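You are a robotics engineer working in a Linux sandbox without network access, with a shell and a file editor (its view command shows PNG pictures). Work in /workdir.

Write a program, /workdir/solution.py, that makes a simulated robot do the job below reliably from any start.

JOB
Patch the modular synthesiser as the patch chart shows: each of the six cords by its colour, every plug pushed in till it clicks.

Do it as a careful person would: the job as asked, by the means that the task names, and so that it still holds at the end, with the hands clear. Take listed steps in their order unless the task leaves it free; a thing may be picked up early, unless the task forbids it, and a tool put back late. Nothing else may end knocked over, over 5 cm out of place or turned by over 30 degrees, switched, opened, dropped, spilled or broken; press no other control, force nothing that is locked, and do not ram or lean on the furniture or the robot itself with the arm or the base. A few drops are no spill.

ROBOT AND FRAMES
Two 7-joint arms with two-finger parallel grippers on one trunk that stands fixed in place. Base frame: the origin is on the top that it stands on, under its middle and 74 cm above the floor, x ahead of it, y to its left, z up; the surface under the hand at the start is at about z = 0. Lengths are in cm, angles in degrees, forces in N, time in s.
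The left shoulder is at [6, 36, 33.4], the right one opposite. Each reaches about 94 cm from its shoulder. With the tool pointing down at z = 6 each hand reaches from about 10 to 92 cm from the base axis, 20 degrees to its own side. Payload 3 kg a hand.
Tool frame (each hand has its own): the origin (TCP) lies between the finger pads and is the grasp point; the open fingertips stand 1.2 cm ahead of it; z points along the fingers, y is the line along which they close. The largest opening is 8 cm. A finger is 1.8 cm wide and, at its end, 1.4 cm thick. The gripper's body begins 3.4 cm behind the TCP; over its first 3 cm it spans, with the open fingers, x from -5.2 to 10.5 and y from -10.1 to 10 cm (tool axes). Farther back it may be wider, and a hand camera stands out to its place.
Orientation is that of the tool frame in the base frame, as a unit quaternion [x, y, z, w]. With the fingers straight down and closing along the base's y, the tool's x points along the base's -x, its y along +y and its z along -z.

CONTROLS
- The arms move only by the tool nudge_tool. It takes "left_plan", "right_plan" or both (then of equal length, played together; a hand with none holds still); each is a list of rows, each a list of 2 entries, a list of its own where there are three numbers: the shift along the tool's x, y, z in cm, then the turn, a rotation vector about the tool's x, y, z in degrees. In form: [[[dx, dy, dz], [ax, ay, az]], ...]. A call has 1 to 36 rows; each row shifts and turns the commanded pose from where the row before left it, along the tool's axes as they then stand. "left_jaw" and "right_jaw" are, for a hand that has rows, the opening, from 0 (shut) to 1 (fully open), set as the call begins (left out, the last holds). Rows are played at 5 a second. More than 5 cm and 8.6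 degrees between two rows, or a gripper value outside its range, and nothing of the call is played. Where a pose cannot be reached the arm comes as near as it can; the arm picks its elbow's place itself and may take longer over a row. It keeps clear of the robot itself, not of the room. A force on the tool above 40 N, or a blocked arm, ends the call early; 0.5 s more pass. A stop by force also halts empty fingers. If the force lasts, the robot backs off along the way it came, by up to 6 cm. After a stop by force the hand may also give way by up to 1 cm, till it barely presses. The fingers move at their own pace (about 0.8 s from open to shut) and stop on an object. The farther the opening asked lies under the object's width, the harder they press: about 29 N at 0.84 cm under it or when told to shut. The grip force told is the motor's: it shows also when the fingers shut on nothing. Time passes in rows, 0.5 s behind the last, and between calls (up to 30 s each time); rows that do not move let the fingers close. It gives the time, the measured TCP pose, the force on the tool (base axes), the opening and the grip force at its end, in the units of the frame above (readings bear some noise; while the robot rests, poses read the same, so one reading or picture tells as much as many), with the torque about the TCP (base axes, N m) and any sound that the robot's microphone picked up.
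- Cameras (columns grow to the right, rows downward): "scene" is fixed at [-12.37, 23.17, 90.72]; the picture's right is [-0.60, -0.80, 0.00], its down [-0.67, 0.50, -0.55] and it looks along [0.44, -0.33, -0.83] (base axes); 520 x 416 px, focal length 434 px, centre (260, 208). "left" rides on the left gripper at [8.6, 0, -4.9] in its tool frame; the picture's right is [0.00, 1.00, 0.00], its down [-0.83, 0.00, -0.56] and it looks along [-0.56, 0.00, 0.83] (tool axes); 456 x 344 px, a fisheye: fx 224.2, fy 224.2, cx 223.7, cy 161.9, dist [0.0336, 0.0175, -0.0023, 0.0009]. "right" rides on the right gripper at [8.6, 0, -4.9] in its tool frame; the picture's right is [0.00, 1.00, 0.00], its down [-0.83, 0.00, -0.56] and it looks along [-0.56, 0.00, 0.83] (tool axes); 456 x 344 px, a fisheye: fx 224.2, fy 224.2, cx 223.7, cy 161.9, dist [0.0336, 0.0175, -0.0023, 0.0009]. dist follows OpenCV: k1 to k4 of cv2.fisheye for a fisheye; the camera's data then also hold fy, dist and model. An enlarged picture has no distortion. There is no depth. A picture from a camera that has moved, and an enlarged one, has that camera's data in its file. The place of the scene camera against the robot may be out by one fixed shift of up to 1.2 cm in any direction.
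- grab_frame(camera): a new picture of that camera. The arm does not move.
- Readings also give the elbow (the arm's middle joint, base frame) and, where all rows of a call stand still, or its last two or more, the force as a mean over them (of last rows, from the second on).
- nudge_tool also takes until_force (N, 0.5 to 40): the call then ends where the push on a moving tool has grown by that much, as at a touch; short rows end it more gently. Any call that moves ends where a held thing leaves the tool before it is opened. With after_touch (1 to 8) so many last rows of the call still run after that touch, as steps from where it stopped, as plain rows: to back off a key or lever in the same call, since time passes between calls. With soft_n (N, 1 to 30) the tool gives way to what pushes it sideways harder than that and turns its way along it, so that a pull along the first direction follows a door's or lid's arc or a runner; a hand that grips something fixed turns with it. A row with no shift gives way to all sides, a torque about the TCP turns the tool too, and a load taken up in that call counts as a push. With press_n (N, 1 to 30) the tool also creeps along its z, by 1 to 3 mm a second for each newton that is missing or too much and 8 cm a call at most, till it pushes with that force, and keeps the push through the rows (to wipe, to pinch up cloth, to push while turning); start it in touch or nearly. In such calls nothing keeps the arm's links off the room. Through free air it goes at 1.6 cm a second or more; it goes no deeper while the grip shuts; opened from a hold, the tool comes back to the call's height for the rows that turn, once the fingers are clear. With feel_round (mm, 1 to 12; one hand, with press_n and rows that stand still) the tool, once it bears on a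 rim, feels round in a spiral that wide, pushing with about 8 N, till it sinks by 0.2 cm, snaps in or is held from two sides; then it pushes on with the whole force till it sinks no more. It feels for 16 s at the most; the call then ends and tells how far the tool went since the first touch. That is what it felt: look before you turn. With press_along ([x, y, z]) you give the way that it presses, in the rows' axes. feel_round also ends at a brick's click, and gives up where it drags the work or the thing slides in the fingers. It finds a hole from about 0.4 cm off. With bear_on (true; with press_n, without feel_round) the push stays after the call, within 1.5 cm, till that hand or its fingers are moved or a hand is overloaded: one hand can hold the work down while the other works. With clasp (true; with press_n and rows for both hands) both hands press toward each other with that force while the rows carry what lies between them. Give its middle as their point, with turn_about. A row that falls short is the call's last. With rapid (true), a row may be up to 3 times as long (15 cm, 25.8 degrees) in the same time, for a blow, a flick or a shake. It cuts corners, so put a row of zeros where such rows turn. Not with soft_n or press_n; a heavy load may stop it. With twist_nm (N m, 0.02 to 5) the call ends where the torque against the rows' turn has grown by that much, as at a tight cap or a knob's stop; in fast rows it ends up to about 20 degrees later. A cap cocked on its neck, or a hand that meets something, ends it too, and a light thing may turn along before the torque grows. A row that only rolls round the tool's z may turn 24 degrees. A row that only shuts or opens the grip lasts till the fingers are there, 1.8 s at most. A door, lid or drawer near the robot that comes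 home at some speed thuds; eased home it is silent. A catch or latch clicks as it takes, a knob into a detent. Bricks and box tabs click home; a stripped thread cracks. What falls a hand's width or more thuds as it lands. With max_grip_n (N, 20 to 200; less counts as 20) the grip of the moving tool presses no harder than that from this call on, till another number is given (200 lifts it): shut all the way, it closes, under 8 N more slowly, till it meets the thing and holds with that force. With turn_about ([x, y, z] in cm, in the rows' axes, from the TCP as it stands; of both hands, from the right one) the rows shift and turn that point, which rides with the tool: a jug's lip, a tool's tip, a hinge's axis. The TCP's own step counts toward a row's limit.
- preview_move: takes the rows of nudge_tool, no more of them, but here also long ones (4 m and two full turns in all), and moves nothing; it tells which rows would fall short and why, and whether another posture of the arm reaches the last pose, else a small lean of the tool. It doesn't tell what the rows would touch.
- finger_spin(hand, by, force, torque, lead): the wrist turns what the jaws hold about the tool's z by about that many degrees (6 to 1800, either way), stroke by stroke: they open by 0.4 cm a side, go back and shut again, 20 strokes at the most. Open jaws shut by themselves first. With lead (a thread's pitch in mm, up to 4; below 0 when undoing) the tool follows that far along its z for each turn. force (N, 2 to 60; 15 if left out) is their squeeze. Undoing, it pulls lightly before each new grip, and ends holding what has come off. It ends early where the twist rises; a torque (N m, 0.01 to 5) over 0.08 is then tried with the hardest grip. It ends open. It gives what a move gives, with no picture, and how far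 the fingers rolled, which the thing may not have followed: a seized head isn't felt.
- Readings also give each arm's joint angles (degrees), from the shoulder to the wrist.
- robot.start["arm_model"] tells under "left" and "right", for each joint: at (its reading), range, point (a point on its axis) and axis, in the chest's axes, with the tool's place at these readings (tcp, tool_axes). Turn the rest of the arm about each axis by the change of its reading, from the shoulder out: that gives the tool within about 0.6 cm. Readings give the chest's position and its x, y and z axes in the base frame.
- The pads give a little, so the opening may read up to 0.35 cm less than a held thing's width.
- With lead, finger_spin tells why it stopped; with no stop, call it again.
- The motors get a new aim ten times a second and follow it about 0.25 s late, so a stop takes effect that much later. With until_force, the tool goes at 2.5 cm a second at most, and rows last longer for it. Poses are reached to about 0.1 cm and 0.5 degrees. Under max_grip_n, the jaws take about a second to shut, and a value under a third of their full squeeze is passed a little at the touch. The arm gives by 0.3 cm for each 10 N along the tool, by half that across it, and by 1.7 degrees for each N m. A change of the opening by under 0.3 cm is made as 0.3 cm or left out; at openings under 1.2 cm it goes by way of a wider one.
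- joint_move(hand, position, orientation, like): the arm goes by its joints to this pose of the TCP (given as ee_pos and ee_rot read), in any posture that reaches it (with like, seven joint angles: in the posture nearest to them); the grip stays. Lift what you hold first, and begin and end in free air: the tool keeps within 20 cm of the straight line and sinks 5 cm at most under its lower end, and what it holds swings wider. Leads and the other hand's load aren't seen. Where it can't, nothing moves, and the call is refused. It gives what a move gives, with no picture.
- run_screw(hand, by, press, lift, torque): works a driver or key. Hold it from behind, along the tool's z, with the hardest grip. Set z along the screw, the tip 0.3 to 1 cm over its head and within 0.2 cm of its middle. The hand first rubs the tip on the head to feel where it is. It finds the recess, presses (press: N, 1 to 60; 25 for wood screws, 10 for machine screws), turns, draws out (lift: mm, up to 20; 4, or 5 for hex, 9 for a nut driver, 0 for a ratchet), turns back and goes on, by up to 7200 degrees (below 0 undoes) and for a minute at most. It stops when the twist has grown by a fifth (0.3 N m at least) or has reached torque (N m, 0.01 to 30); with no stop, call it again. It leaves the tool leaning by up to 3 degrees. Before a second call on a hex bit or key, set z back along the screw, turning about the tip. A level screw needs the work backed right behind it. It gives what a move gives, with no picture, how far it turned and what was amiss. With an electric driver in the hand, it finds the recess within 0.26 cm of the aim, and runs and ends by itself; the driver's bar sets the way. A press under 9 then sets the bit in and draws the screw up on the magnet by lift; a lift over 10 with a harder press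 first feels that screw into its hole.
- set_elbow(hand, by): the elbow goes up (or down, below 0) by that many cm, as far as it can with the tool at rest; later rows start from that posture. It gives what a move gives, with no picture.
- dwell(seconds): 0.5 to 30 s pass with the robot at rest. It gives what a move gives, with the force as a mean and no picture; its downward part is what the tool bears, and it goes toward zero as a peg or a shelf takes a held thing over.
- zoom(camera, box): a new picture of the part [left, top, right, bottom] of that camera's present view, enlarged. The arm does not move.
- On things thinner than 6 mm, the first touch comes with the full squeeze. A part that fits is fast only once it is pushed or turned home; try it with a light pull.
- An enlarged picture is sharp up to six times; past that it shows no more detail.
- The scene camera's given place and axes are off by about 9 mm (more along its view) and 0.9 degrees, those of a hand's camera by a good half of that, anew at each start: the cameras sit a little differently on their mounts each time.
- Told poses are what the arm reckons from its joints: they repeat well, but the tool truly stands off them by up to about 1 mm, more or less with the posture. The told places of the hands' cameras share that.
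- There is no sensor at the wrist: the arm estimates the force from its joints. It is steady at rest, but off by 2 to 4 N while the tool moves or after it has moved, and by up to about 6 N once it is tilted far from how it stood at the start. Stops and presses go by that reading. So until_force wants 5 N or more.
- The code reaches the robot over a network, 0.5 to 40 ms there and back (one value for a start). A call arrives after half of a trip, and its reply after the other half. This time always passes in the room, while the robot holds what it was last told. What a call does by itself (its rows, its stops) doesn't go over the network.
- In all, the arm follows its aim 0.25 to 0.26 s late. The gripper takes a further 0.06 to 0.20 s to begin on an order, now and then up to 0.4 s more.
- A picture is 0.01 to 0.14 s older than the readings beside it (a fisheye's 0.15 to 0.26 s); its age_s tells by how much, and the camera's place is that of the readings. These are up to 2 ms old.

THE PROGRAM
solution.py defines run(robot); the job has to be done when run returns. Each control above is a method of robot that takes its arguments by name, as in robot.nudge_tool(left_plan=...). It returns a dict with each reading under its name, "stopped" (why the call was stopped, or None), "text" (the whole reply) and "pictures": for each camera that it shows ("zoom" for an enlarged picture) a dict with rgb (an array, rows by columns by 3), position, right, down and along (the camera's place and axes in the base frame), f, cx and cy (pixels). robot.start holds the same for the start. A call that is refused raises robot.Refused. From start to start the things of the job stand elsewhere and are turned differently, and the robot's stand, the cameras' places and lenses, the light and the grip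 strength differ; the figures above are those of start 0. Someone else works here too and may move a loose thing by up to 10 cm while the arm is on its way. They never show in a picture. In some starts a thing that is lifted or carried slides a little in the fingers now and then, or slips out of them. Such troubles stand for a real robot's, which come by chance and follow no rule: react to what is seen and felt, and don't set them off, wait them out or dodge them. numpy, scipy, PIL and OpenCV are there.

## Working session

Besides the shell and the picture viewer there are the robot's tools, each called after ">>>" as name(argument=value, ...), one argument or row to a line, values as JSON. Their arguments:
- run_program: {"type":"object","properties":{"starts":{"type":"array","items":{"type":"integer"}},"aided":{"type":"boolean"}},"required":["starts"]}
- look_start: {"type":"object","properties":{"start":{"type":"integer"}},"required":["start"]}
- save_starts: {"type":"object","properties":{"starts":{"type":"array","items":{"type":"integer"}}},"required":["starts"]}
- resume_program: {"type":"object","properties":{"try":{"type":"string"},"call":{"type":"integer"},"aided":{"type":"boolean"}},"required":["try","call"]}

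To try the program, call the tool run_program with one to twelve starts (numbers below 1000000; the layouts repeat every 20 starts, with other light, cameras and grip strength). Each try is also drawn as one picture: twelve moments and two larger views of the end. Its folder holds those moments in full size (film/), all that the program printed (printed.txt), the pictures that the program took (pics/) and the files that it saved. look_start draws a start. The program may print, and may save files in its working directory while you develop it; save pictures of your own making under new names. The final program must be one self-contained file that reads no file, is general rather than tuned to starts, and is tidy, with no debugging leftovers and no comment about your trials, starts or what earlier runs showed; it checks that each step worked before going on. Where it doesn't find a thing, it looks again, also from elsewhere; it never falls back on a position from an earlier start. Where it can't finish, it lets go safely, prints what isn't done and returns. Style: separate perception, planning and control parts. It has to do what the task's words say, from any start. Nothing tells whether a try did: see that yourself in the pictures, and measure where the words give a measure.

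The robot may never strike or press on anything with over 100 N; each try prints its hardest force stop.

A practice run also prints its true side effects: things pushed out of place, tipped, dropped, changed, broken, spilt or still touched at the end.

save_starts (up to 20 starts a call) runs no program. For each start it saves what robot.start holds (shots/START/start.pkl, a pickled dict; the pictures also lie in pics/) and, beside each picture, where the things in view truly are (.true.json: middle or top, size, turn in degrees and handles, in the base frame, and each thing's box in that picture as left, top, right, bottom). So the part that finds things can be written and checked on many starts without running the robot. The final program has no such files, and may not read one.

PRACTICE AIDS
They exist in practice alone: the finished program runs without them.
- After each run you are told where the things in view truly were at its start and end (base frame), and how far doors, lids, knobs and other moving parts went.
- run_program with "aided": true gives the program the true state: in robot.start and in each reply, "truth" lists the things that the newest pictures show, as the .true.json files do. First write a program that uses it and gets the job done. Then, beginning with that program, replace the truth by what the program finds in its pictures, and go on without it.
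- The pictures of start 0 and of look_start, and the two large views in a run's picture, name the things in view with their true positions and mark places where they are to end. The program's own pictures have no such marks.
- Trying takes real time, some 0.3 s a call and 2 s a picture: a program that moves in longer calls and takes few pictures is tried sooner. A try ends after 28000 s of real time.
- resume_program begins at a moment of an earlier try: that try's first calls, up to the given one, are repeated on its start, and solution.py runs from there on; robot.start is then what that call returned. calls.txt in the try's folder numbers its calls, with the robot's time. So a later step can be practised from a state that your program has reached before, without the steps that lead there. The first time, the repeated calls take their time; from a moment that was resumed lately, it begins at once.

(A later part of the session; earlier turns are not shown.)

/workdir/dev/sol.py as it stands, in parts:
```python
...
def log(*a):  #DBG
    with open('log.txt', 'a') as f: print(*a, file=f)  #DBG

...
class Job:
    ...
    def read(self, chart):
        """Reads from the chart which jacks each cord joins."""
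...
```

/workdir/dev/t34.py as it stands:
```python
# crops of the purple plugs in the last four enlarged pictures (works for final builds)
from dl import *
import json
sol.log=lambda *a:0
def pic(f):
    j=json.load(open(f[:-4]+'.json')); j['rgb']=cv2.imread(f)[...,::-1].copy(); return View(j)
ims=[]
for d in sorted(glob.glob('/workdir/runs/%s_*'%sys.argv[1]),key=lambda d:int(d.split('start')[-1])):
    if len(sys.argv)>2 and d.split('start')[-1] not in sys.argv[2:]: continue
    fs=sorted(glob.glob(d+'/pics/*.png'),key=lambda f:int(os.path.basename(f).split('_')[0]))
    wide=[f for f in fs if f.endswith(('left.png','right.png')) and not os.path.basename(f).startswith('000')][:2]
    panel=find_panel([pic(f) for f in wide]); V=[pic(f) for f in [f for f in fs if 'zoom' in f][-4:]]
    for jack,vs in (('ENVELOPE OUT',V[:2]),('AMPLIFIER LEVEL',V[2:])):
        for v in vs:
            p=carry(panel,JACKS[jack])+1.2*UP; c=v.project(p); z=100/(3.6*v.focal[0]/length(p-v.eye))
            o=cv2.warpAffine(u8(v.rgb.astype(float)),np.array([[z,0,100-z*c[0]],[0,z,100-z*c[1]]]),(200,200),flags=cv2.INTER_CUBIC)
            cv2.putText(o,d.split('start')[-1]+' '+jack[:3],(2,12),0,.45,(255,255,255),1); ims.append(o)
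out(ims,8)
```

```bash
cd /workdir; cat > dev/t36.py <<'E'
# widths during cord restages
import glob,re,sys
for f in sorted(glob.glob('/workdir/runs/02[4-9]_start*/log.txt')+glob.glob('/workdir/runs/03*_start*/log.txt')):
    L=open(f).read().split('\n')
    for i,l in enumerate(L):
        if l.startswith('RESTAGE') and 'cord' in L[i-1].split()[2]:
            hand=L[i-1].split()[1]; ws=[]; j=i+1; ev=[]
            while j<len(L) and not L[j].startswith(('PLAN','RESTAGE','UNPLUG')):
                m=re.search(r'(\w+) (left|right) p \[(.*?)\] F .* w ([\d.\-]+)',L[j])
                if m and m.group(2)==hand:
                    w=float(m.group(4))
                    if w<1: ws.append(w)
                if L[j].startswith('MISHAP'): ev.append(L[j][22:60])
                if 'heard' in L[j]: ev.append(L[j][L[j].index('heard'):][:22])
                j+=1
            # next step
            k=j+1; nx=''
            while k<len(L) and not L[k].startswith(('PLAN','RESTAGE','UNPLUG','RESULT','  RESULT')):
                if L[k].startswith('MISHAP'): nx=L[k][22:60]; break
                k+=1
            p=L[i-1].split()
            print(f.split('/')[-2],l.split()[1],hand[0],p[2],p[3],re.findall(r'\[.*?\]',L[i-1])[1],ws,ev,'->',L[j][:7] if j<len(L) else '',nx)
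E
python3 dev/t36.py
```

```text
025_start81 green r cord0 26 [ 0.11  0.49 -0.87] [0.14, 0.14, 0.14, 0.14, 0.14, 0.14] [] -> PLAN gr 
025_start81 orange r cord0 25 [-0.12  0.25 -0.96] [0.21, 0.21, 0.21, 0.21, 0.18, 0.21] [] -> PLAN or 
025_start81 red r cord0 24 [-0.12  0.25 -0.96] [0.14, 0.12, 0.12, 0.14, 0.14, 0.14, 0.14] [] -> PLAN re 
025_start81 purple r cord0 32 [-0.26  0.1  -0.96] [0.18, 0.18, 0.18, 0.18, 0.18, 0.18] [] -> RESTAGE  it does not lie where it did 2154.1
025_start85 green r cord0 25 [-0.28  0.41 -0.87] [0.18, 0.18, 0.18, 0.18, 0.16, 0.16, 0.18] [] -> PLAN gr 
025_start86 green l cord30 21 [-0.4  -0.29 -0.87] [0.2, 0.2, 0.2, 0.2, 0.2, 0.2] [] -> PLAN gr 
025_start86 purple l cord30 33 [-0.01  0.21 -0.98] [0.0, 0.0, 0.0, 0.0, 0.0, 0.0, 0.0, 0.0, 0.0, 0.0, 0.0, 0.0, 0.0, 0.0, 0.0] ["heard: thud']"] -> RESTAGE  it does not lie where it did 2963.3
025_start86 purple l cord30 32 [ 0.2  -0.05 -0.98] [] [' it does not lie where it did 2963.3'] -> RESTAGE  it does not lie where it did 2987.9
025_start86 purple l cord30 30 [-0.  0. -1.] [] [' it does not lie where it did 2987.9'] -> RESTAGE  it does not lie where it did 3012.3
025_start86 purple l cord30 27 [-0. -0. -1.] [] [' it does not lie where it did 3012.3'] -> RESTAGE  it does not lie where it did 3041.2
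025_start86 purple l cord30 25 [ 0.26  0.08 -0.96] [] [' it does not lie where it did 3041.2'] -> RESTAGE  it does not lie where it did 3070.4
025_start86 purple l cord30 27 [-0. -0. -1.] [] [' it does not lie where it did 3070.4'] -> RESTAGE  it does not lie where it did 3095.2
025_start86 purple l cord30 27 [-0.  0. -1.] [] [' it does not lie where it did 3095.2'] -> RESTAGE  it does not lie where it did 3119.9
025_start86 purple l cord30 30 [-0.  0. -1.] [] [' it does not lie where it did 3119.9'] -> RESTAGE  it does not lie where it did 3158.9
025_start86 purple l cord55 27 [ 0.19 -0.08 -0.98] [] [' it does not lie where it did 3158.9'] -> RESTAGE  it does not lie where it did 3184.2
025_start86 purple l cord30 27 [-0. -0. -1.] [] [' it does not lie where it did 3184.2'] -> RESTAGE  it does not lie where it did 3216.0
025_start86 purple l cord55 27 [ 0.28 -0.02 -0.96] [] [' it does not lie where it did 3216.0'] -> RESTAGE  it does not lie where it did 3243.2
025_start86 purple l cord30 32 [-0. -0. -1.] [0.23, 0.23, 0.23, 0.23, 0.23, 0.23, 0.23, 0.23, 0.23, 0.23, 0.23, 0.23, 0.23, 0.23, 0.23, 0.23, 0.23, 0.23, 0.23, 0.2, 0.2, 0.2, 0.2, 0.2, 0.2, 0.2, 0.2, 0.2, 0.2, 0.2, 0.2] [' a cord holds the left hand back 3315.', 'he left arm was stopped (stopped (left', ' cord holds the left hand back 3374.7', ' cord no camera can get there 3407.1', ' no hand can take it 3434.7', ' cord no camera can get there 3440.8', ' no hand can take it 3470.1', ' cord no camera can get there 3476.4', ' no hand can take it 3503.7'] ->  
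025_start90 green r cord0 24 [ 0.19  0.46 -0.87] [0.16, 0.16, 0.16, 0.16, 0.16, 0.16] [] -> PLAN gr 
025_start90 purple l cord0 31 [-0.28  0.02 -0.96] [] [' it does not lie where it did 2767.8'] -> RESTAGE  a cord holds the right hand back 2843
025_start90 purple r cord0 27 [ 0.26 -0.1  -0.96] [0.26, 0.26, 0.26, 0.26, 0.26, 0.26, 0.26, 0.26, 0.26, 0.26, 0.26, 0.26, 0.26, 0.26, 0.26, 0.26, 0.26, 0.26, 0.26, 0.26, 0.26, 0.26, 0.26, 0.26, 0.26, 0.26, 0.26, 0.26, 0.26, 0.26, 0.26, 0.26] [' a cord holds the right hand back 2843', ' cord holds the right hand back 2876.3', ' cord holds the right hand back 2908.9'] -> RESTAGE  something is in the way of the finger
025_start90 purple r cord0 33 [-0.19  0.08 -0.98] [] [' something is in the way of the finger'] -> RESTAGE  a cord holds the right hand back 3027
025_start90 purple r cord0 32 [-0.22  0.17 -0.96] [] [' it does not lie where it did 3043.8'] -> RESTAGE  it does not lie where it did 3062.5
025_start90 purple r cord55 35 [-0.5  -0.03 -0.87] [] [' it does not lie where it did 3062.5'] -> RESTAGE  it does not lie where it did 3080.7
025_start90 purple r cord30 35 [-0.49  0.1  -0.87] [] [' it does not lie where it did 3080.7'] -> RESTAGE  it does not lie where it did 3102.0
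025_start90 purple r cord30 32 [ 0. -0. -1.] [] [' it does not lie where it did 3102.0'] -> RESTAGE  it does not lie where it did 3128.2
025_start90 purple l cord55 34 [ 0. -0. -1.] [] [' it does not lie where it did 3128.2'] -> RESTAGE 
025_start92 green r cord0 26 [ 0.04  0.5  -0.87] [0.0, 0.0, 0.0, 0.0, 0.0, 0.0] [] -> PLAN gr 
025_start93 green r cord0 23 [ 0.12  0.49 -0.87] [0.13, 0.13, 0.13, 0.1, 0.1, 0.1] [] -> PLAN gr 
025_start94 red l cord0 27 [ 0.   -0.5  -0.87] [0.17, 0.17, 0.17, 0.17, 0.17, 0.17, 0.17, 0.17, 0.17, 0.17] [] -> PLAN re 
025_start95 green r cord0 24 [-0.12  0.25 -0.96] [0.18, 0.16, 0.16, 0.16, 0.16, 0.16] [] -> PLAN gr 
025_start95 orange r cord0 25 [-0.18  0.64 -0.74] [0.13, 0.13, 0.13, 0.13, 0.13, 0.13] [] -> PLAN or 
025_start96 green r cord0 23 [ 0.01  0.28 -0.96] [0.22, 0.22, 0.22, 0.22, 0.22, 0.22] [] -> PLAN gr 
025_start96 yellow r cord0 27 [ 0. -0. -1.] [0.2, 0.2, 0.2, 0.2, 0.2, 0.2] [] -> PLAN ye 
025_start97 green r cord0 25 [-0.09  0.49 -0.87] [0.11, 0.11, 0.11, 0.11, 0.11, 0.11] [] -> PLAN gr 
025_start97 red r cord0 31 [-0.03  0.27 -0.96] [0.07, 0.07, 0.07, 0.07, 0.07, 0.07, 0.07, 0.0, 0.0, 0.0] [] -> PLAN re 
025_start98 green r cord0 21 [-0.37  0.33 -0.87] [0.19, 0.19, 0.19, 0.19, 0.19, 0.19] [] -> RESTAGE 
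025_start99 green l cord30 25 [ 0. -0. -1.] [0.16, 0.16, 0.16, 0.16, 0.16, 0.16, 0.16] [] -> PLAN gr 
025_start99 orange r cord30 25 [ 0. -0. -1.] [0.31, 0.31, 0.31, 0.31, 0.31, 0.31, 0.31] [] -> PLAN or 
025_start99 red r cord30 21 [-0.11  0.18 -0.98] [0.2, 0.2, 0.2, 0.2, 0.2, 0.2] [] -> PLAN re 
026_start101 green r cord0 25 [ 0.11  0.49 -0.87] [0.18, 0.18, 0.18, 0.18, 0.18, 0.18] [] -> PLAN gr 
026_start101 orange r cord0 25 [-0.13  0.24 -0.96] [0.24, 0.24, 0.24, 0.24, 0.24, 0.24] [] -> PLAN or 
026_start101 red r cord0 22 [-0.13  0.24 -0.96] [0.21, 0.18, 0.18, 0.18, 0.15, 0.15, 0.15, 0.12] [] -> PLAN re 
026_start102 red l cord0 29 [-0.25 -0.43 -0.87] [0.18, 0.18, 0.18, 0.16, 0.16, 0.16, 0.18] [] -> PLAN re 
026_start102 blue l cord0 31 [ 0.  0. -1.] [0.21, 0.21, 0.21, 0.21, 0.21, 0.21] [] -> PLAN bl 
026_start103 green r cord0 23 [ 0.03  0.5  -0.87] [0.19, 0.19, 0.19, 0.17, 0.17, 0.17, 0.19] [] -> PLAN gr its loose end does not come to lie wel
026_start104 green r cord0 22 [ 0.03  0.27 -0.96] [0.24, 0.24, 0.24, 0.24, 0.24, 0.24] [] -> PLAN gr 
026_start104 orange r cord0 26 [ 0.15  0.48 -0.87] [0.16, 0.16, 0.16, 0.14, 0.14, 0.14] [] -> PLAN or 
026_start106 green l cord0 20 [-0.41 -0.28 -0.87] [0.12, 0.12, 0.12, 0.12, 0.12, 0.1] [] -> PLAN gr something is in the way of the fingers
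026_start107 green l cord0 32 [ 0. -0. -1.] [0.2, 0.2, 0.2, 0.2, 0.2, 0.2] ["heard: thud']"] -> RESTAGE 
026_start108 green r cord0 28 [-0.14  0.48 -0.87] [0.16, 0.16, 0.16, 0.16, 0.16, 0.16] [] -> PLAN gr 
026_start108 orange r cord0 29 [ 0.41  0.53 -0.74] [0.02, 0.02, 0.02, 0.0, 0.0, 0.0] [] -> PLAN or 
026_start108 yellow r cord0 31 [ 0. -0. -1.] [0.23, 0.23, 0.23, 0.23, 0.23, 0.23, 0.23] [] -> PLAN ye 
026_start108 purple r cord30 35 [-0.27  0.61 -0.74] [] [' it does not lie where it did 1816.3'] -> RESTAGE  the right hand fell short (stopped in
026_start108 purple r cord55 33 [-0.22  0.16 -0.96] [] [' the right hand fell short (stopped in'] -> RESTAGE  it does not lie where it did 1856.8
026_start108 purple r cord30 35 [-0.08  0.49 -0.87] [] [' it does not lie where it did 1856.8'] -> RESTAGE  it does not lie where it did 1878.1
026_start108 purple r cord30 32 [ 0. -0. -1.] [] [' it does not lie where it did 1878.1'] -> RESTAGE  it does not lie where it did 1897.4
026_start108 purple r cord30 34 [-0.14  0.48 -0.87] [] [' it does not lie where it did 1897.4'] -> RESTAGE  it does not lie where it did 1916.9
026_start108 purple r cord55 31 [-0. -0. -1.] [] [' it does not lie where it did 1916.9'] -> RESTAGE  it does not lie where it did 1961.5
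026_start108 purple r cord30 35 [-0.05  0.5  -0.87] [] [' it does not lie where it did 1961.5'] -> RESTAGE  it does not lie where it did 1982.9
026_start108 purple r cord55 33 [ 0. -0. -1.] [] [' it does not lie where it did 1982.9'] -> RESTAGE  it does not lie where it did 2008.2
026_start108 purple r cord30 34 [-0.13  0.48 -0.87] [] [' it does not lie where it did 2008.2'] -> RESTAGE  it does not lie where it did 2030.9
026_start108 purple r cord55 33 [-0.32  0.38 -0.87] [] [' it does not lie where it did 2030.9'] -> RESTAGE  it does not lie where it did 2052.6
026_start108 purple r cord55 34 [-0.05  0.2  -0.98] [] [' it does not lie where it did 2073.7'] -> RESTAGE  it does not lie where it did 2093.1
026_start108 purple r cord30 35 [-0.17  0.65 -0.74] [] [' it does not lie where it did 2093.1'] -> RESTAGE  it does not lie where it did 2113.2
026_start108 purple r cord55 32 [ 0. -0. -1.] [] [' it does not lie where it did 2113.2'] -> RESTAGE  it does not lie where it did 2132.5
026_start108 purple r cord30 35 [-0.14  0.65 -0.74] [] [' it does not lie where it did 2132.5', ' no hand can take it 2145.7'] -> RESTAGE  it does not lie where it did 2167.1
026_start108 purple r cord30 34 [-0.33  0.37 -0.87] [] [' it does not lie where it did 2167.1', ' no hand can take it 2180.3'] -> RESTAGE 
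026_start108 purple r cord55 33 [-0.31  0.59 -0.74] [0.25, 0.25, 0.25, 0.25, 0.25, 0.25] [] -> PLAN pu 
026_start110 green r cord0 24 [ 0.18  0.47 -0.87] [0.2, 0.2, 0.2, 0.17, 0.17, 0.17] [] -> PLAN gr 
026_start111 green r cord55 20 [-0.67  0.04 -0.74] [0.18, 0.18, 0.18, 0.18, 0.15, 0.15] [] -> PLAN gr 
026_start114 red l cord0 27 [ 0.   -0.5  -0.87] [0.1, 0.1, 0.1, 0.07, 0.07, 0.07] [] -> PLAN re 
026_start118 green r cord0 24 [-0.21  0.46 -0.87] [0.07, 0.07, 0.07, 0.03, 0.03, 0.03] [] -> PLAN gr 
026_start119 green r cord0 21 [-0.46  0.48 -0.74] [0.06, 0.04, 0.04, 0.03, 0.0, 0.01, 0.01] [] -> RESTAGE 
026_start119 red r cord30 21 [-0.14  0.16 -0.98] [0.25, 0.24, 0.24, 0.24, 0.24, 0.24, 0.24] [] -> RESTAGE 
027_start120 green r cord0 24 [ 0.06  0.5  -0.87] [0.0, 0.0, 0.0, 0.0, 0.0, 0.0, 0.0] [] -> PLAN gr 
027_start121 green r cord0 25 [ 0.11  0.49 -0.87] [0.0, 0.0, 0.0, 0.0, 0.0, 0.0] [] -> PLAN gr 
027_start121 orange r cord0 25 [-0.14  0.24 -0.96] [0.2, 0.2, 0.2, 0.2, 0.2, 0.2] [] -> PLAN or 
027_start121 red r cord0 22 [-0.11  0.25 -0.96] [0.2, 0.2, 0.2, 0.2, 0.2, 0.2, 0.2] [] -> RESTAGE 
027_start122 red l cord0 29 [-0.25 -0.43 -0.87] [0.14, 0.14, 0.14, 0.14, 0.18, 0.18] [] -> PLAN re 
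027_start122 blue l cord0 31 [ 0.  0. -1.] [0.36, 0.36, 0.36, 0.36, 0.36, 0.36, 0.36] ["heard: thud', 'stops s"] -> PLAN bl 
027_start123 green r cord0 24 [ 0.11  0.49 -0.87] [0.13, 0.13, 0.13, 0.13, 0.13, 0.11] [] -> PLAN gr the plug keels over 325.9
027_start124 green r cord0 22 [ 0.03  0.27 -0.96] [0.24, 0.24, 0.24, 0.24, 0.24, 0.24] [] -> PLAN gr 
027_start124 orange r cord0 26 [ 0.16  0.47 -0.87] [0.0, 0.0, 0.0, 0.0, 0.0, 0.0] [] -> PLAN or 
027_start125 green r cord0 25 [-0.29  0.41 -0.87] [0.13, 0.13, 0.13, 0.14, 0.14, 0.14, 0.14] [] -> PLAN gr 
027_start126 green l cord30 24 [ 0. -0. -1.] [0.19, 0.19, 0.19, 0.19, 0.19, 0.18, 0.18] [] -> RESTAGE 
027_start127 green l cord0 32 [-0.1   0.18 -0.98] [0.23, 0.23, 0.23, 0.23, 0.23, 0.23] ["heard: thud']"] -> PLAN gr 
027_start127 orange r cord0 31 [-0.22 -0.16 -0.96] [0.23, 0.23, 0.23, 0.23, 0.23, 0.23] [] -> PLAN or  its loose end does not come to lie we
027_start127 red r cord30 26 [-0.03  0.27 -0.96] [0.2, 0.2, 0.2, 0.17, 0.17, 0.17, 0.17] [] -> PLAN re 
027_start127 purple r cord0 31 [-0.   -0.28 -0.96] [0.13, 0.1, 0.1, 0.1, 0.1, 0.1] [] -> PLAN pu 
027_start128 yellow r cord0 31 [ 0. -0. -1.] [0.2, 0.2, 0.2, 0.2, 0.2, 0.2, 0.2] [] -> PLAN ye 
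027_start129 green r cord0 26 [-0.24  0.44 -0.87] [0.22, 0.22, 0.22, 0.22, 0.22, 0.22] [] -> PLAN gr 
027_start129 orange r cord0 23 [-0.17  0.47 -0.87] [0.23, 0.22, 0.22, 0.22, 0.22, 0.23] [] -> PLAN or 
027_start130 green r cord0 24 [ 0.19  0.46 -0.87] [0.16, 0.16, 0.16, 0.16, 0.16, 0.16] [] -> PLAN gr its loose end does not come to lie wel
027_start131 green r cord30 21 [-0.2   0.64 -0.74] [] ['something is in the way of the fingers'] -> RESTAGE something is in the way of the fingers
027_start131 green r cord30 21 [-0.67 -0.07 -0.74] [] ['something is in the way of the fingers'] -> RESTAGE 
027_start131 green r cord30 22 [-0.17  0.65 -0.74] [0.26, 0.26, 0.26, 0.26, 0.26, 0.26] [] -> PLAN gr something is in the way of the fingers
```

```bash
cd /workdir; python3 dev/seq.py 027 127; grep -n "RESULT\|GAUGE\|UNPLUG\|CHECK" runs/027_start127/log.txt | cut -c1-200; sed -n 58,68p runs/027_start126/calls.txt | cut -c1-200
```

```text
127 (Lc3/8) ~thud gR3+ (Rb551/7) (Lb301/4) (Rb551/1) !~ (Lb302/4) !idnll (Rb555/1) UNP ~pop (Rb1/4) !~ !Lftcncc (Lb552/7) ~thud (Rc1/8) oR1 !iledn oR1+ (Lb1/7) oR4+ T T T (Rc304/9) rR0/6/1 <49N>+ (Rb3/5) rR4 <40N>+ yR2 !iledn yR0 <40N>+ (Lb551/2) yR1+ bR2+ bR1+ (Rs1/1) !tfcos (Ls303/6) !tfcos (Rc1/9) pR3+ pL3+ CHECK0.72{'KEYS PITCH'} gR2 !iledn gR0 !iledn gR1+ UNP ~pop gL3 !tfcos gR3 !iledn gR1+ gR1 !tpko3 ~thud (Lb551/2) gR1+ CHECK0.74
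185:  GAUGE left False 5.0 [(0.16, 0.63), (0.25, 0.63), (-0.32, 1.06)]
186:  RESULT green FILTER SWEEP left True 246.6
351:UNPLUG green FILTER SWEEP
669:  GAUGE left False 4.99 [(0.19, 0.63), (0.24, 0.59), (-0.15, 1.02)]
670:  RESULT orange FILTER OUT left True 1048.7
788:  GAUGE left False 4.97 [(0.22, 0.63), (0.24, 0.59), (-0.17, 1.06)]
789:  RESULT orange AMPLIFIER INPUT left True 1218.8
942:  GAUGE left False 4.99 [(0.14, 0.63), (0.21, 0.63), (-0.15, 1.06)]
943:  RESULT red KEYS PITCH left True 1483.2
1064:  GAUGE left False 4.99 [(0.21, 0.63), (0.18, 0.63), (-0.15, 1.02)]
1065:  RESULT red OSCILLATOR PITCH left True 1643.9
1246:  GAUGE left False 4.99 [(0.15, 0.63), (0.25, 0.63), (-0.09, 1.06)]
1247:  RESULT yellow ENVELOPE GATE left True 1955.0
1362:  GAUGE left False 4.98 [(0.25, 0.59), (0.21, 0.63), (-0.32, 1.06)]
1363:  RESULT yellow KEYS GATE left True 2121.0
1485:  GAUGE left False 4.97 [(0.18, 0.63), (0.21, 0.63), (-0.36, 1.06)]
1486:  RESULT blue FILTER INPUT left True 2304.1
1575:  GAUGE left False 4.88 [(0.15, 0.63), (0.2, 0.63), (-0.33, 1.06)]
1576:  RESULT blue OSCILLATOR TRIANGLE left True 2416.8
1767:  GAUGE left False 4.97 [(0.16, 0.63), (0.25, 0.63), (-0.34, 1.06)]
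1768:  RESULT purple AMPLIFIER LEVEL left True 2721.3
1853:  GAUGE right False 5.01 [(-0.04, 1.02)]
1854:  RESULT purple ENVELOPE OUT right True 2833.0
1866:CHECK {'FILTER OUT': 1.0, 'AMPLIFIER INPUT': 0.95, 'KEYS PITCH': 0.96, 'OSCILLATOR PITCH': 0.72, 'ENVELOPE GATE': 0.96, 'KEYS GATE': 0.9, 'FILTER INPUT': 0.93, 'OSCILLATOR TRIANGLE': 1.0, 'AMPLIF
2143:  GAUGE left False 5.0 [(0.2, 0.63), (-0.14, 1.02)]
2144:  RESULT green FILTER SWEEP left True 3428.9
2158:UNPLUG green FILTER SWEEP
2389:  GAUGE left False 4.98 [(0.24, 0.63), (0.22, 0.63), (-0.12, 1.06)]
2390:  RESULT green WOBBLE SINE left True 3859.3
2591:  GAUGE left False 4.99 [(0.17, 0.69), (-0.17, 1.09)]
2592:  RESULT green FILTER SWEEP left True 4159.6
2610:CHECK {'FILTER OUT': 0.99, 'AMPLIFIER INPUT': 0.98, 'KEYS PITCH': 0.96, 'OSCILLATOR PITCH': 0.74, 'ENVELOPE GATE': 0.96, 'KEYS GATE': 0.9, 'FILTER INPUT': 0.98, 'OSCILLATOR TRIANGLE': 1.0, 'AMPLI
58 95.9 s nudge_tool
59 98.1 s joint_move
60 100.5 s joint_move
61 104.0 s dwell
62 110.6 s nudge_tool
63 112.7 s nudge_tool
64 114.0 s nudge_tool
65 123.7 s nudge_tool
66 125.5 s joint_move
67 126.5 s dwell
68 126.6 s zoom
```

```bash
cd /workdir/dev; python3 t34.py 027
```

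```text
(no output)
```

View /workdir/tmp/a.png

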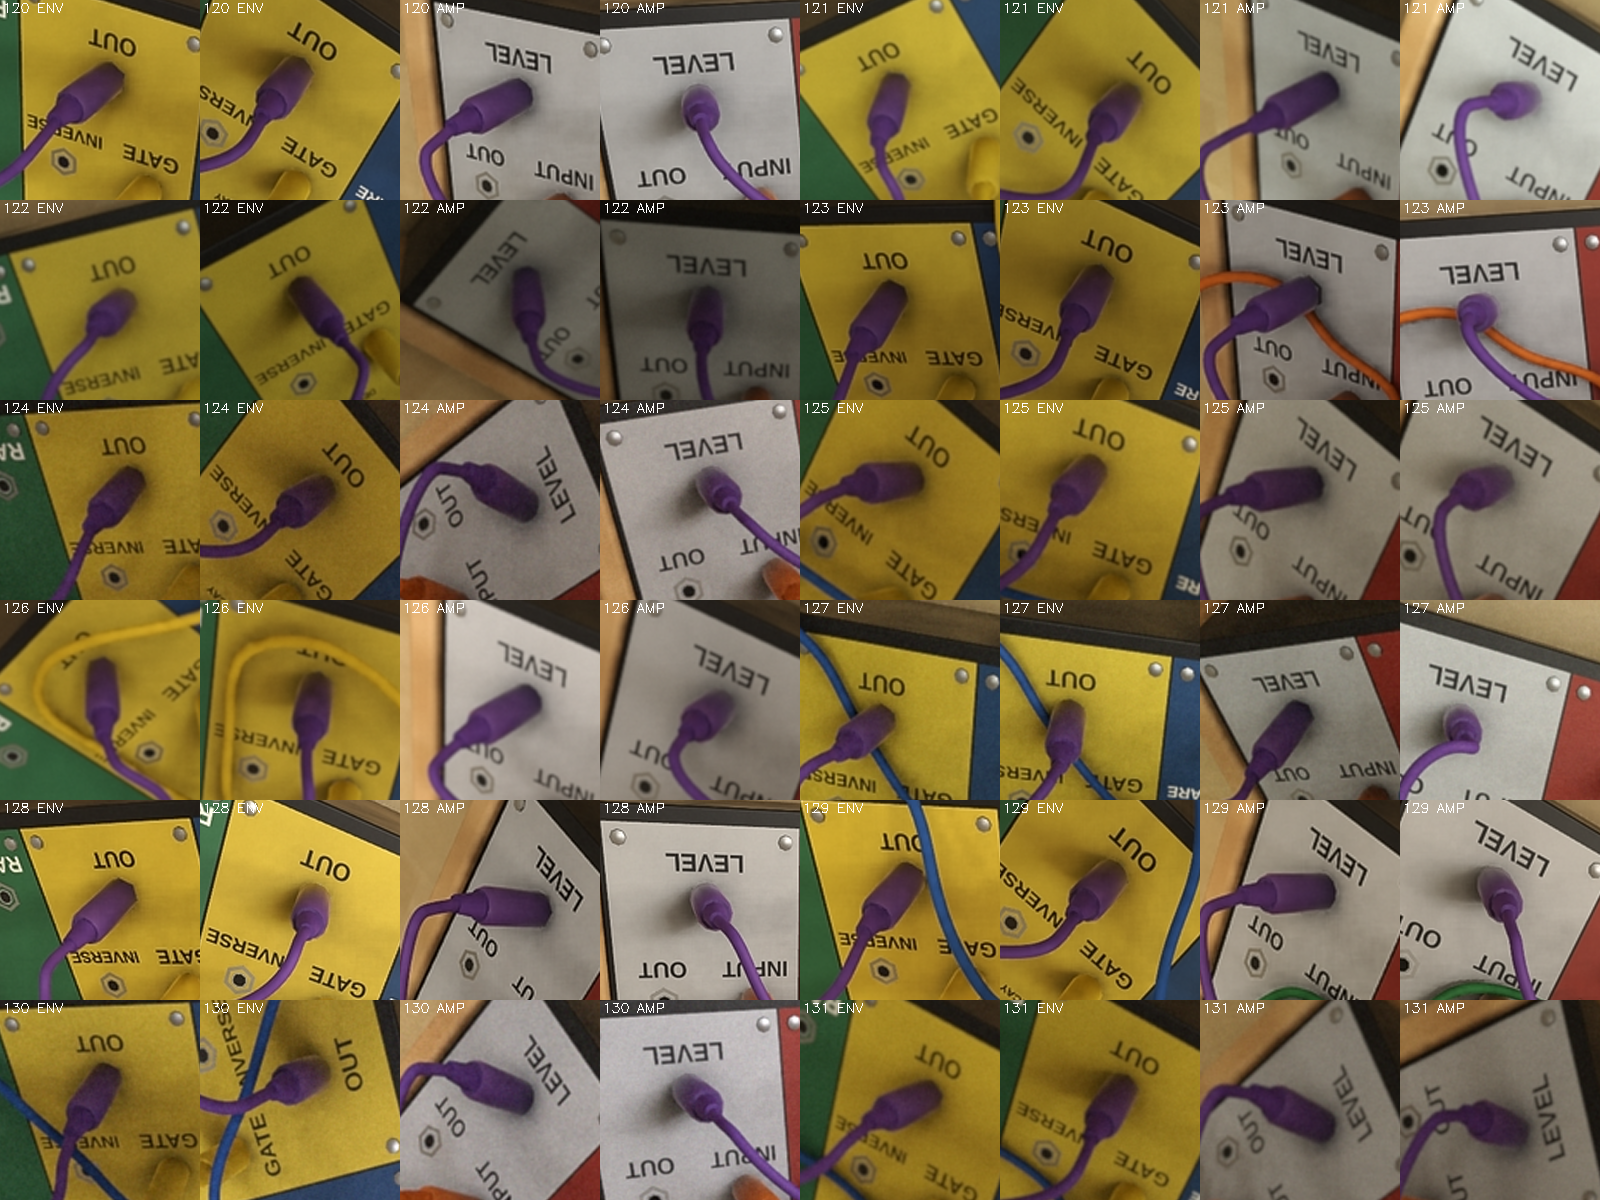

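```bash
cd /workdir; sed -n 770,812p runs/027_start127/log.txt | cut -c1-230; python3 dev/seq.py 027 | grep -o "^[0-9]* \| T\b" | tr -d '\n'; echo;  python3 dev/seq.py 026 | grep -o "^[0-9]* \| T\b" | tr -d '\n'
```

```text
   t=1195.8 nudge_tool left p [ 32.32 -22.36   7.86] F [-0.5  1.8 13.1] w 1.12 q [ 66  37   0 104   0  41   6]  
   t=1197.7 nudge_tool left p [ 32.33 -22.36   7.44] F [-0.1  5.1 20.8] w 1.12 q [ 66  38   0 104   0  41   6]  ['heard: snap']
  push True [-0.1  5.1 20.8] [-0.02  0.01  0.09]
   t=1199.6 nudge_tool left p [ 32.32 -22.3    7.45] F [0.7 0.5 5.1] w 1.12 q [ 66  37   0 104   0  41   6]  
   t=1200.9 nudge_tool left p [ 32.26 -22.18   7.24] F [2.1 1.  1.1] w 1.91 q [ 66  37   0 105   0  40   6]  
   t=1202.4 nudge_tool left p [ 32.27 -22.18   7.24] F [2.3 1.1 1.3] w 1.12 q [ 66  37   0 104   0  40   6]  
   t=1204.4 nudge_tool left p [ 32.26 -22.2    7.23] F [ 0.9  1.7 16.7] w 1.12 q [ 66  37   0 105   0  40   6]  
   t=1206.3 nudge_tool left p [ 32.25 -22.21   7.23] F [ 3.9 -0.6  4.1] w 1.12 q [ 66  37   0 105   0  40   6]  
   t=1207.6 nudge_tool left p [ 32.19 -22.11   7.04] F [1.9 1.4 0.9] w 1.91 q [ 66  38   0 105   0  40   6]  
   t=1209.0 nudge_tool left p [ 32.33 -22.32   9.12] F [ 1.3  1.5 -2.7] w 1.91 q [ 65  35   1 106   0  39   5]  
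   t=1210.5 nudge_tool left p [ 32.33 -22.32   9.12] F [ 1.3  1.6 -2.8] w 0.63 q [ 65  35   1 106   0  39   5]  
   t=1211.8 nudge_tool left p [ 32.33 -22.32   9.11] F [ 1.   1.3 -2.8] w 1.91 q [ 65  35   1 106   0  39   5]  
   t=1212.5 nudge_tool left p [ 32.28 -22.35   8.91] F [ 1.2  2.4 -0.4] w 1.91 q [ 66  35   0 107   0  38   6]  
   t=1213.8 nudge_tool left p [ 32.33 -22.39   9.14] F [1.5 1.3 1.7] w 0.59 q [ 66  35   0 107   0  38   6]  
   t=1215.2 nudge_tool left p [ 32.24 -22.36   8.93] F [2.  0.5 0.2] w 1.91 q [ 66  35   0 107   0  38   6]  
   t=1215.9 nudge_tool left p [ 32.36 -22.39   8.72] F [1.3 0.8 0. ] w 1.91 q [ 65  35   0 106   0  38   6]  
   t=1217.4 nudge_tool left p [ 32.36 -22.39   8.73] F [1.  0.4 0.2] w 1.06 q [ 65  35   0 106   0  38   6]  
   t=1218.8 nudge_tool left p [ 32.35 -22.39   8.73] F [1.4 0.7 0.1] w 1.85 q [ 65  35   0 106   0  38   6]  
  GAUGE left False 4.97 [(0.22, 0.63), (0.24, 0.59), (-0.17, 1.06)]
  RESULT orange AMPLIFIER INPUT left True 1218.8
   t=1221.7 nudge_tool left p [ 32.31 -22.29  13.59] F [ 0.4  2.3 -6.1] w 1.85 q [ 65  30   1 107   0  43   6] stopped in row 7 (left hand): the force on the tool changed by as much as was asked; the commanded pose now lies on the
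   TUG left [ 32.31 -22.29  13.59] [ 0.4  2.3 -6.1] 0 0
   t=1223.0 nudge_tool left p [ 32.31 -22.36  13.99] F [ 1.7  1.1 -2. ] w 1.85 q [ 64  30   1 106   0  44   6] stopped in row 2 (left hand): the force on the tool changed by as much as was asked; the commanded pose now lies on the
   TUG left [ 32.31 -22.36  13.99] [ 1.7  1.1 -2. ] -7 0
   t=1226.1 nudge_tool left p [ 33.98 -25.31  11.74] F [-0.8  5.9 -3.5] w 1.85 q [64 37  1 98 -1 46  6] stopped in row 7 (left hand): the force on the tool changed by as much as was asked; the commanded pose now lies on the row's 
   t=1228.0 nudge_tool left p [ 33.73 -25.03  13.77] F [ 0.5  1.5 -1.5] w 1.85 q [64 35  2 98 -1 48  6] stopped in row 4 (left hand): the force on the tool changed by as much as was asked; the commanded pose now lies on the row's 
   TUG left [ 33.73 -25.03  13.77] [ 0.5  1.5 -1.5] 0 8
   t=1232.5 nudge_tool left p [ 40.63 -21.02  11.7 ] F [ 0.2 -0.5  0.4] w 1.85 q [58 36  1 99 -1 46 -1]  
   t=1242.1 nudge_tool left p [ 32.38 -22.34  25.96] F [ 3.5  1.3 -1.2] w 1.85 q [ 61  20   5 103  -2  57   7]  
   t=1244.7 joint_move left p [40.78 35.03 61.01] F [ 2.2  0.7 -1.6] w 1.85 q [  1 -34   1 111   0  99   2]  
   t=1246.6 joint_move left p [32.46 42.96 62.59] F [ 2.3  0.4 -0.2] w 1.85 q [-15 -45   0 115   0 105   0]  
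real 1943.3470640182495
   t=1248.5 joint_move left p [28.41 24.82 32.01] F [0.9 2.6 1.1] w 1.85 q [ 12 -38   7 153  11  90  12]  
   shot v090_spot_left
   plug [16.16 19.4   0.6 ] -112.0 1.28
   plug [19.76 17.8   0.6 ] -112.0 1.27
   plug [29.61 23.48  0.6 ] -120.0 1.21
   plug [33.36 21.4   0.6 ] -112.0 1.12
  known {'red': ([([16.2, 19.4], -112), ([19.8, 17.8], -112)], 30, 372, 81), 'yellow': ([([29.6, 23.5], -120), ([33.4, 21.4], -112)], 31, 352, 75), 'blue': ([([48.6, 14.8], -105), ([44.6, 15.6], -105)], 27, 305, 73), 'green': ([([
   plan right pick inf crowd 0.0 lean 0.0 limit 4.0
   plan left pick inf crowd 0.0 lean 0.0 limit 4.0
   restage right cord30 26 [25.5  30.08] [-0.03  0.27 -0.96] costs 4.1 4.1 8.9 [ 34.28 -55.94] [ 41.43 -36.62] 6.0
RESTAGE red 1249.5
120 121 122  T123 124 125 126 127  T T T128 129 130 131 
101 102 103 104 106 107 108 110 111 114 118 119 
```

```bash
cd /workdir; python3 dev/seq.py 027; ls runs/027_start127 | grep -v pkl
```

```text
120 (Rc0/5) gR0+ gR1+ (Rb1/1) oR2+ (Rb301/0) oR2+ rR2 <49N>+ rR4+ yR2+ yR3+ bR1+ bR1+ pR2+ pR2 <40N>+ CHECK0.84
121 (Rc1/4) gR0/9/0+ gR3+ (Rc0/3) oR0+ (Rb3/4) oR3+ (Rc4/8) (Rb301/1) rR0+ rR1+ yR2+ yR3+ (Lb300/1) bR1+ bR3 R+ (Rb1/2) pR1/2/3+ pR2 <53N>+ CHECK0.87
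122 (Lb2/2) gL0 <40N>+ gL2+ (Lb1/1) oR2+ oR3+ !Lftcncc (Lc1/7) rL4+ rL1+ (Lb2/2) yL1+ yL1+ (Lc1/7) <40N> ~thud bL3+ bL1+ T pR3+ pL4+ CHECK0.71
123 (Rc1/3) gR1 !tpko3 gR1+ gR1+ (Rb1/2) (Rb1/2) oR1+ (Rb3/2) oR1+ (Lb303/4) rR3 <40N>+ rR2+ yR2+ yR3+ bR1+ bR3+ pR2--+ pR1+ CHECK0.64
124 (Rc1/2) gR0+ gR1 <40N>+ (Rc0/2) oR0 R+ (Rb2/2) oR2 <40N>+ rR2+ rL2+ yR2+ yR3 <42N>+ bR2+ bR3+ (Rb1/1) pR1+ (Rb2/2) pR2+ CHECK0.75
125 (Rc0/3) gR0/7/0+ gR1+ (Rb2/2) oR1+ oR2+ rR1+ rR3+ yR2 <40N>+ yR1+ (Lb1/1) bR1+ bR3+ pR2+ pR1+ CHECK0.69
126 (Lc305/9) (Lb1/4) gR1/5/0 !~ gR4/5/0 !~ (Rb3/6) !~ !nhcti (Lb302/6) !~ (Lb301/2) !~ gL1/7/2 <56N>+ (Lb4/7) oR4/7/0+ oR3+ (Rb4/4) rR4 <43N>+ rR1 <59N>+ (Rb2/8) yR3+ yL3 <46N>+ bR1+ bR1 <44N>+ pR2 R+ pR1 <64N> <40N>+ CHECK0.62 (Lb303/7) gL2 !tlhfs (Rb303/1) gR3- !tlhhl UNP ~pop (Rb1/2) ~thud, thud !~ (Lb551/2) !tfcos (Ls555/6) !tfcos !nhcti !nhcti !nhcti CHECK0.59 !nhcti !Lftcncc !nhcti !nhcti CHECK0.64
127 (Lc3/8) ~thud gR3+ (Rb551/7) (Lb301/4) (Rb551/1) !~ (Lb302/4) !idnll (Rb555/1) UNP ~pop (Rb1/4) !~ !Lftcncc (Lb552/7) ~thud (Rc1/8) oR1 !iledn oR1+ (Lb1/7) oR4+ T T T (Rc304/9) rR0/6/1 <49N>+ (Rb3/5) rR4 <40N>+ yR2 !iledn yR0 <40N>+ (Lb551/2) yR1+ bR2+ bR1+ (Rs1/1) !tfcos (Ls303/6) !tfcos (Rc1/9) pR3+ pL3+ CHECK0.72{'KEYS PITCH'} gR2 !iledn gR0 !iledn gR1+ UNP ~pop gL3 !tfcos gR3 !iledn gR1+ gR1 !tpko3 ~thud (Lb551/2) gR1+ CHECK0.74
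128 (Rs1/1) gR0+ gR2 <40N>+ (Rb552/1) oR0+ oR1+ (Lb552/1) rR1 <72N>+ rL3 <65N>+ (Rc1/2) yR0+ yR2--+ (Rb1/1) bR0+ bR1+ (Rb1/1) pR2+ pR1+ CHECK0.73
129 (Rc0/1) gR0+ gR2+ (Rc0/2) oR0+ oR1+ (Rb2/2) rR2+ rR3 <53N>+ yR2+ yR1+ bR3 !tpko1 bR1+ bR2+ pR0+ pR1+ CHECK0.76
130 (Rc1/2) gR0/6/0 !iledn gR0/6/0 !iledn gR0/6/0+ gR2+ (Rb0/3) oR4 R+ oR2+ (Rb551/1) rR2+ rR2+ (Lb1/3) yL1+ yR2+ (Lb1/1) <40N> bR1+ bR3+ pR3+ pR1+ CHECK0.77
131 (Rc302/1) !siitw (Rc302/2) !siitw (Rc304/2) gR8 !siitw (Rb1/3) (Rb302/3) gR5+ gR1+ (Rb0/2) oR1+ oR2+ (Rb301/1) rR3+ rR1+ yR2+ (Rb1/0) yR2+ bR2+ bR2+ pR2+ pR1+ CHECK0.65
calls.txt
film
film.png
log.txt
pics
printed.txt
solution.py
```

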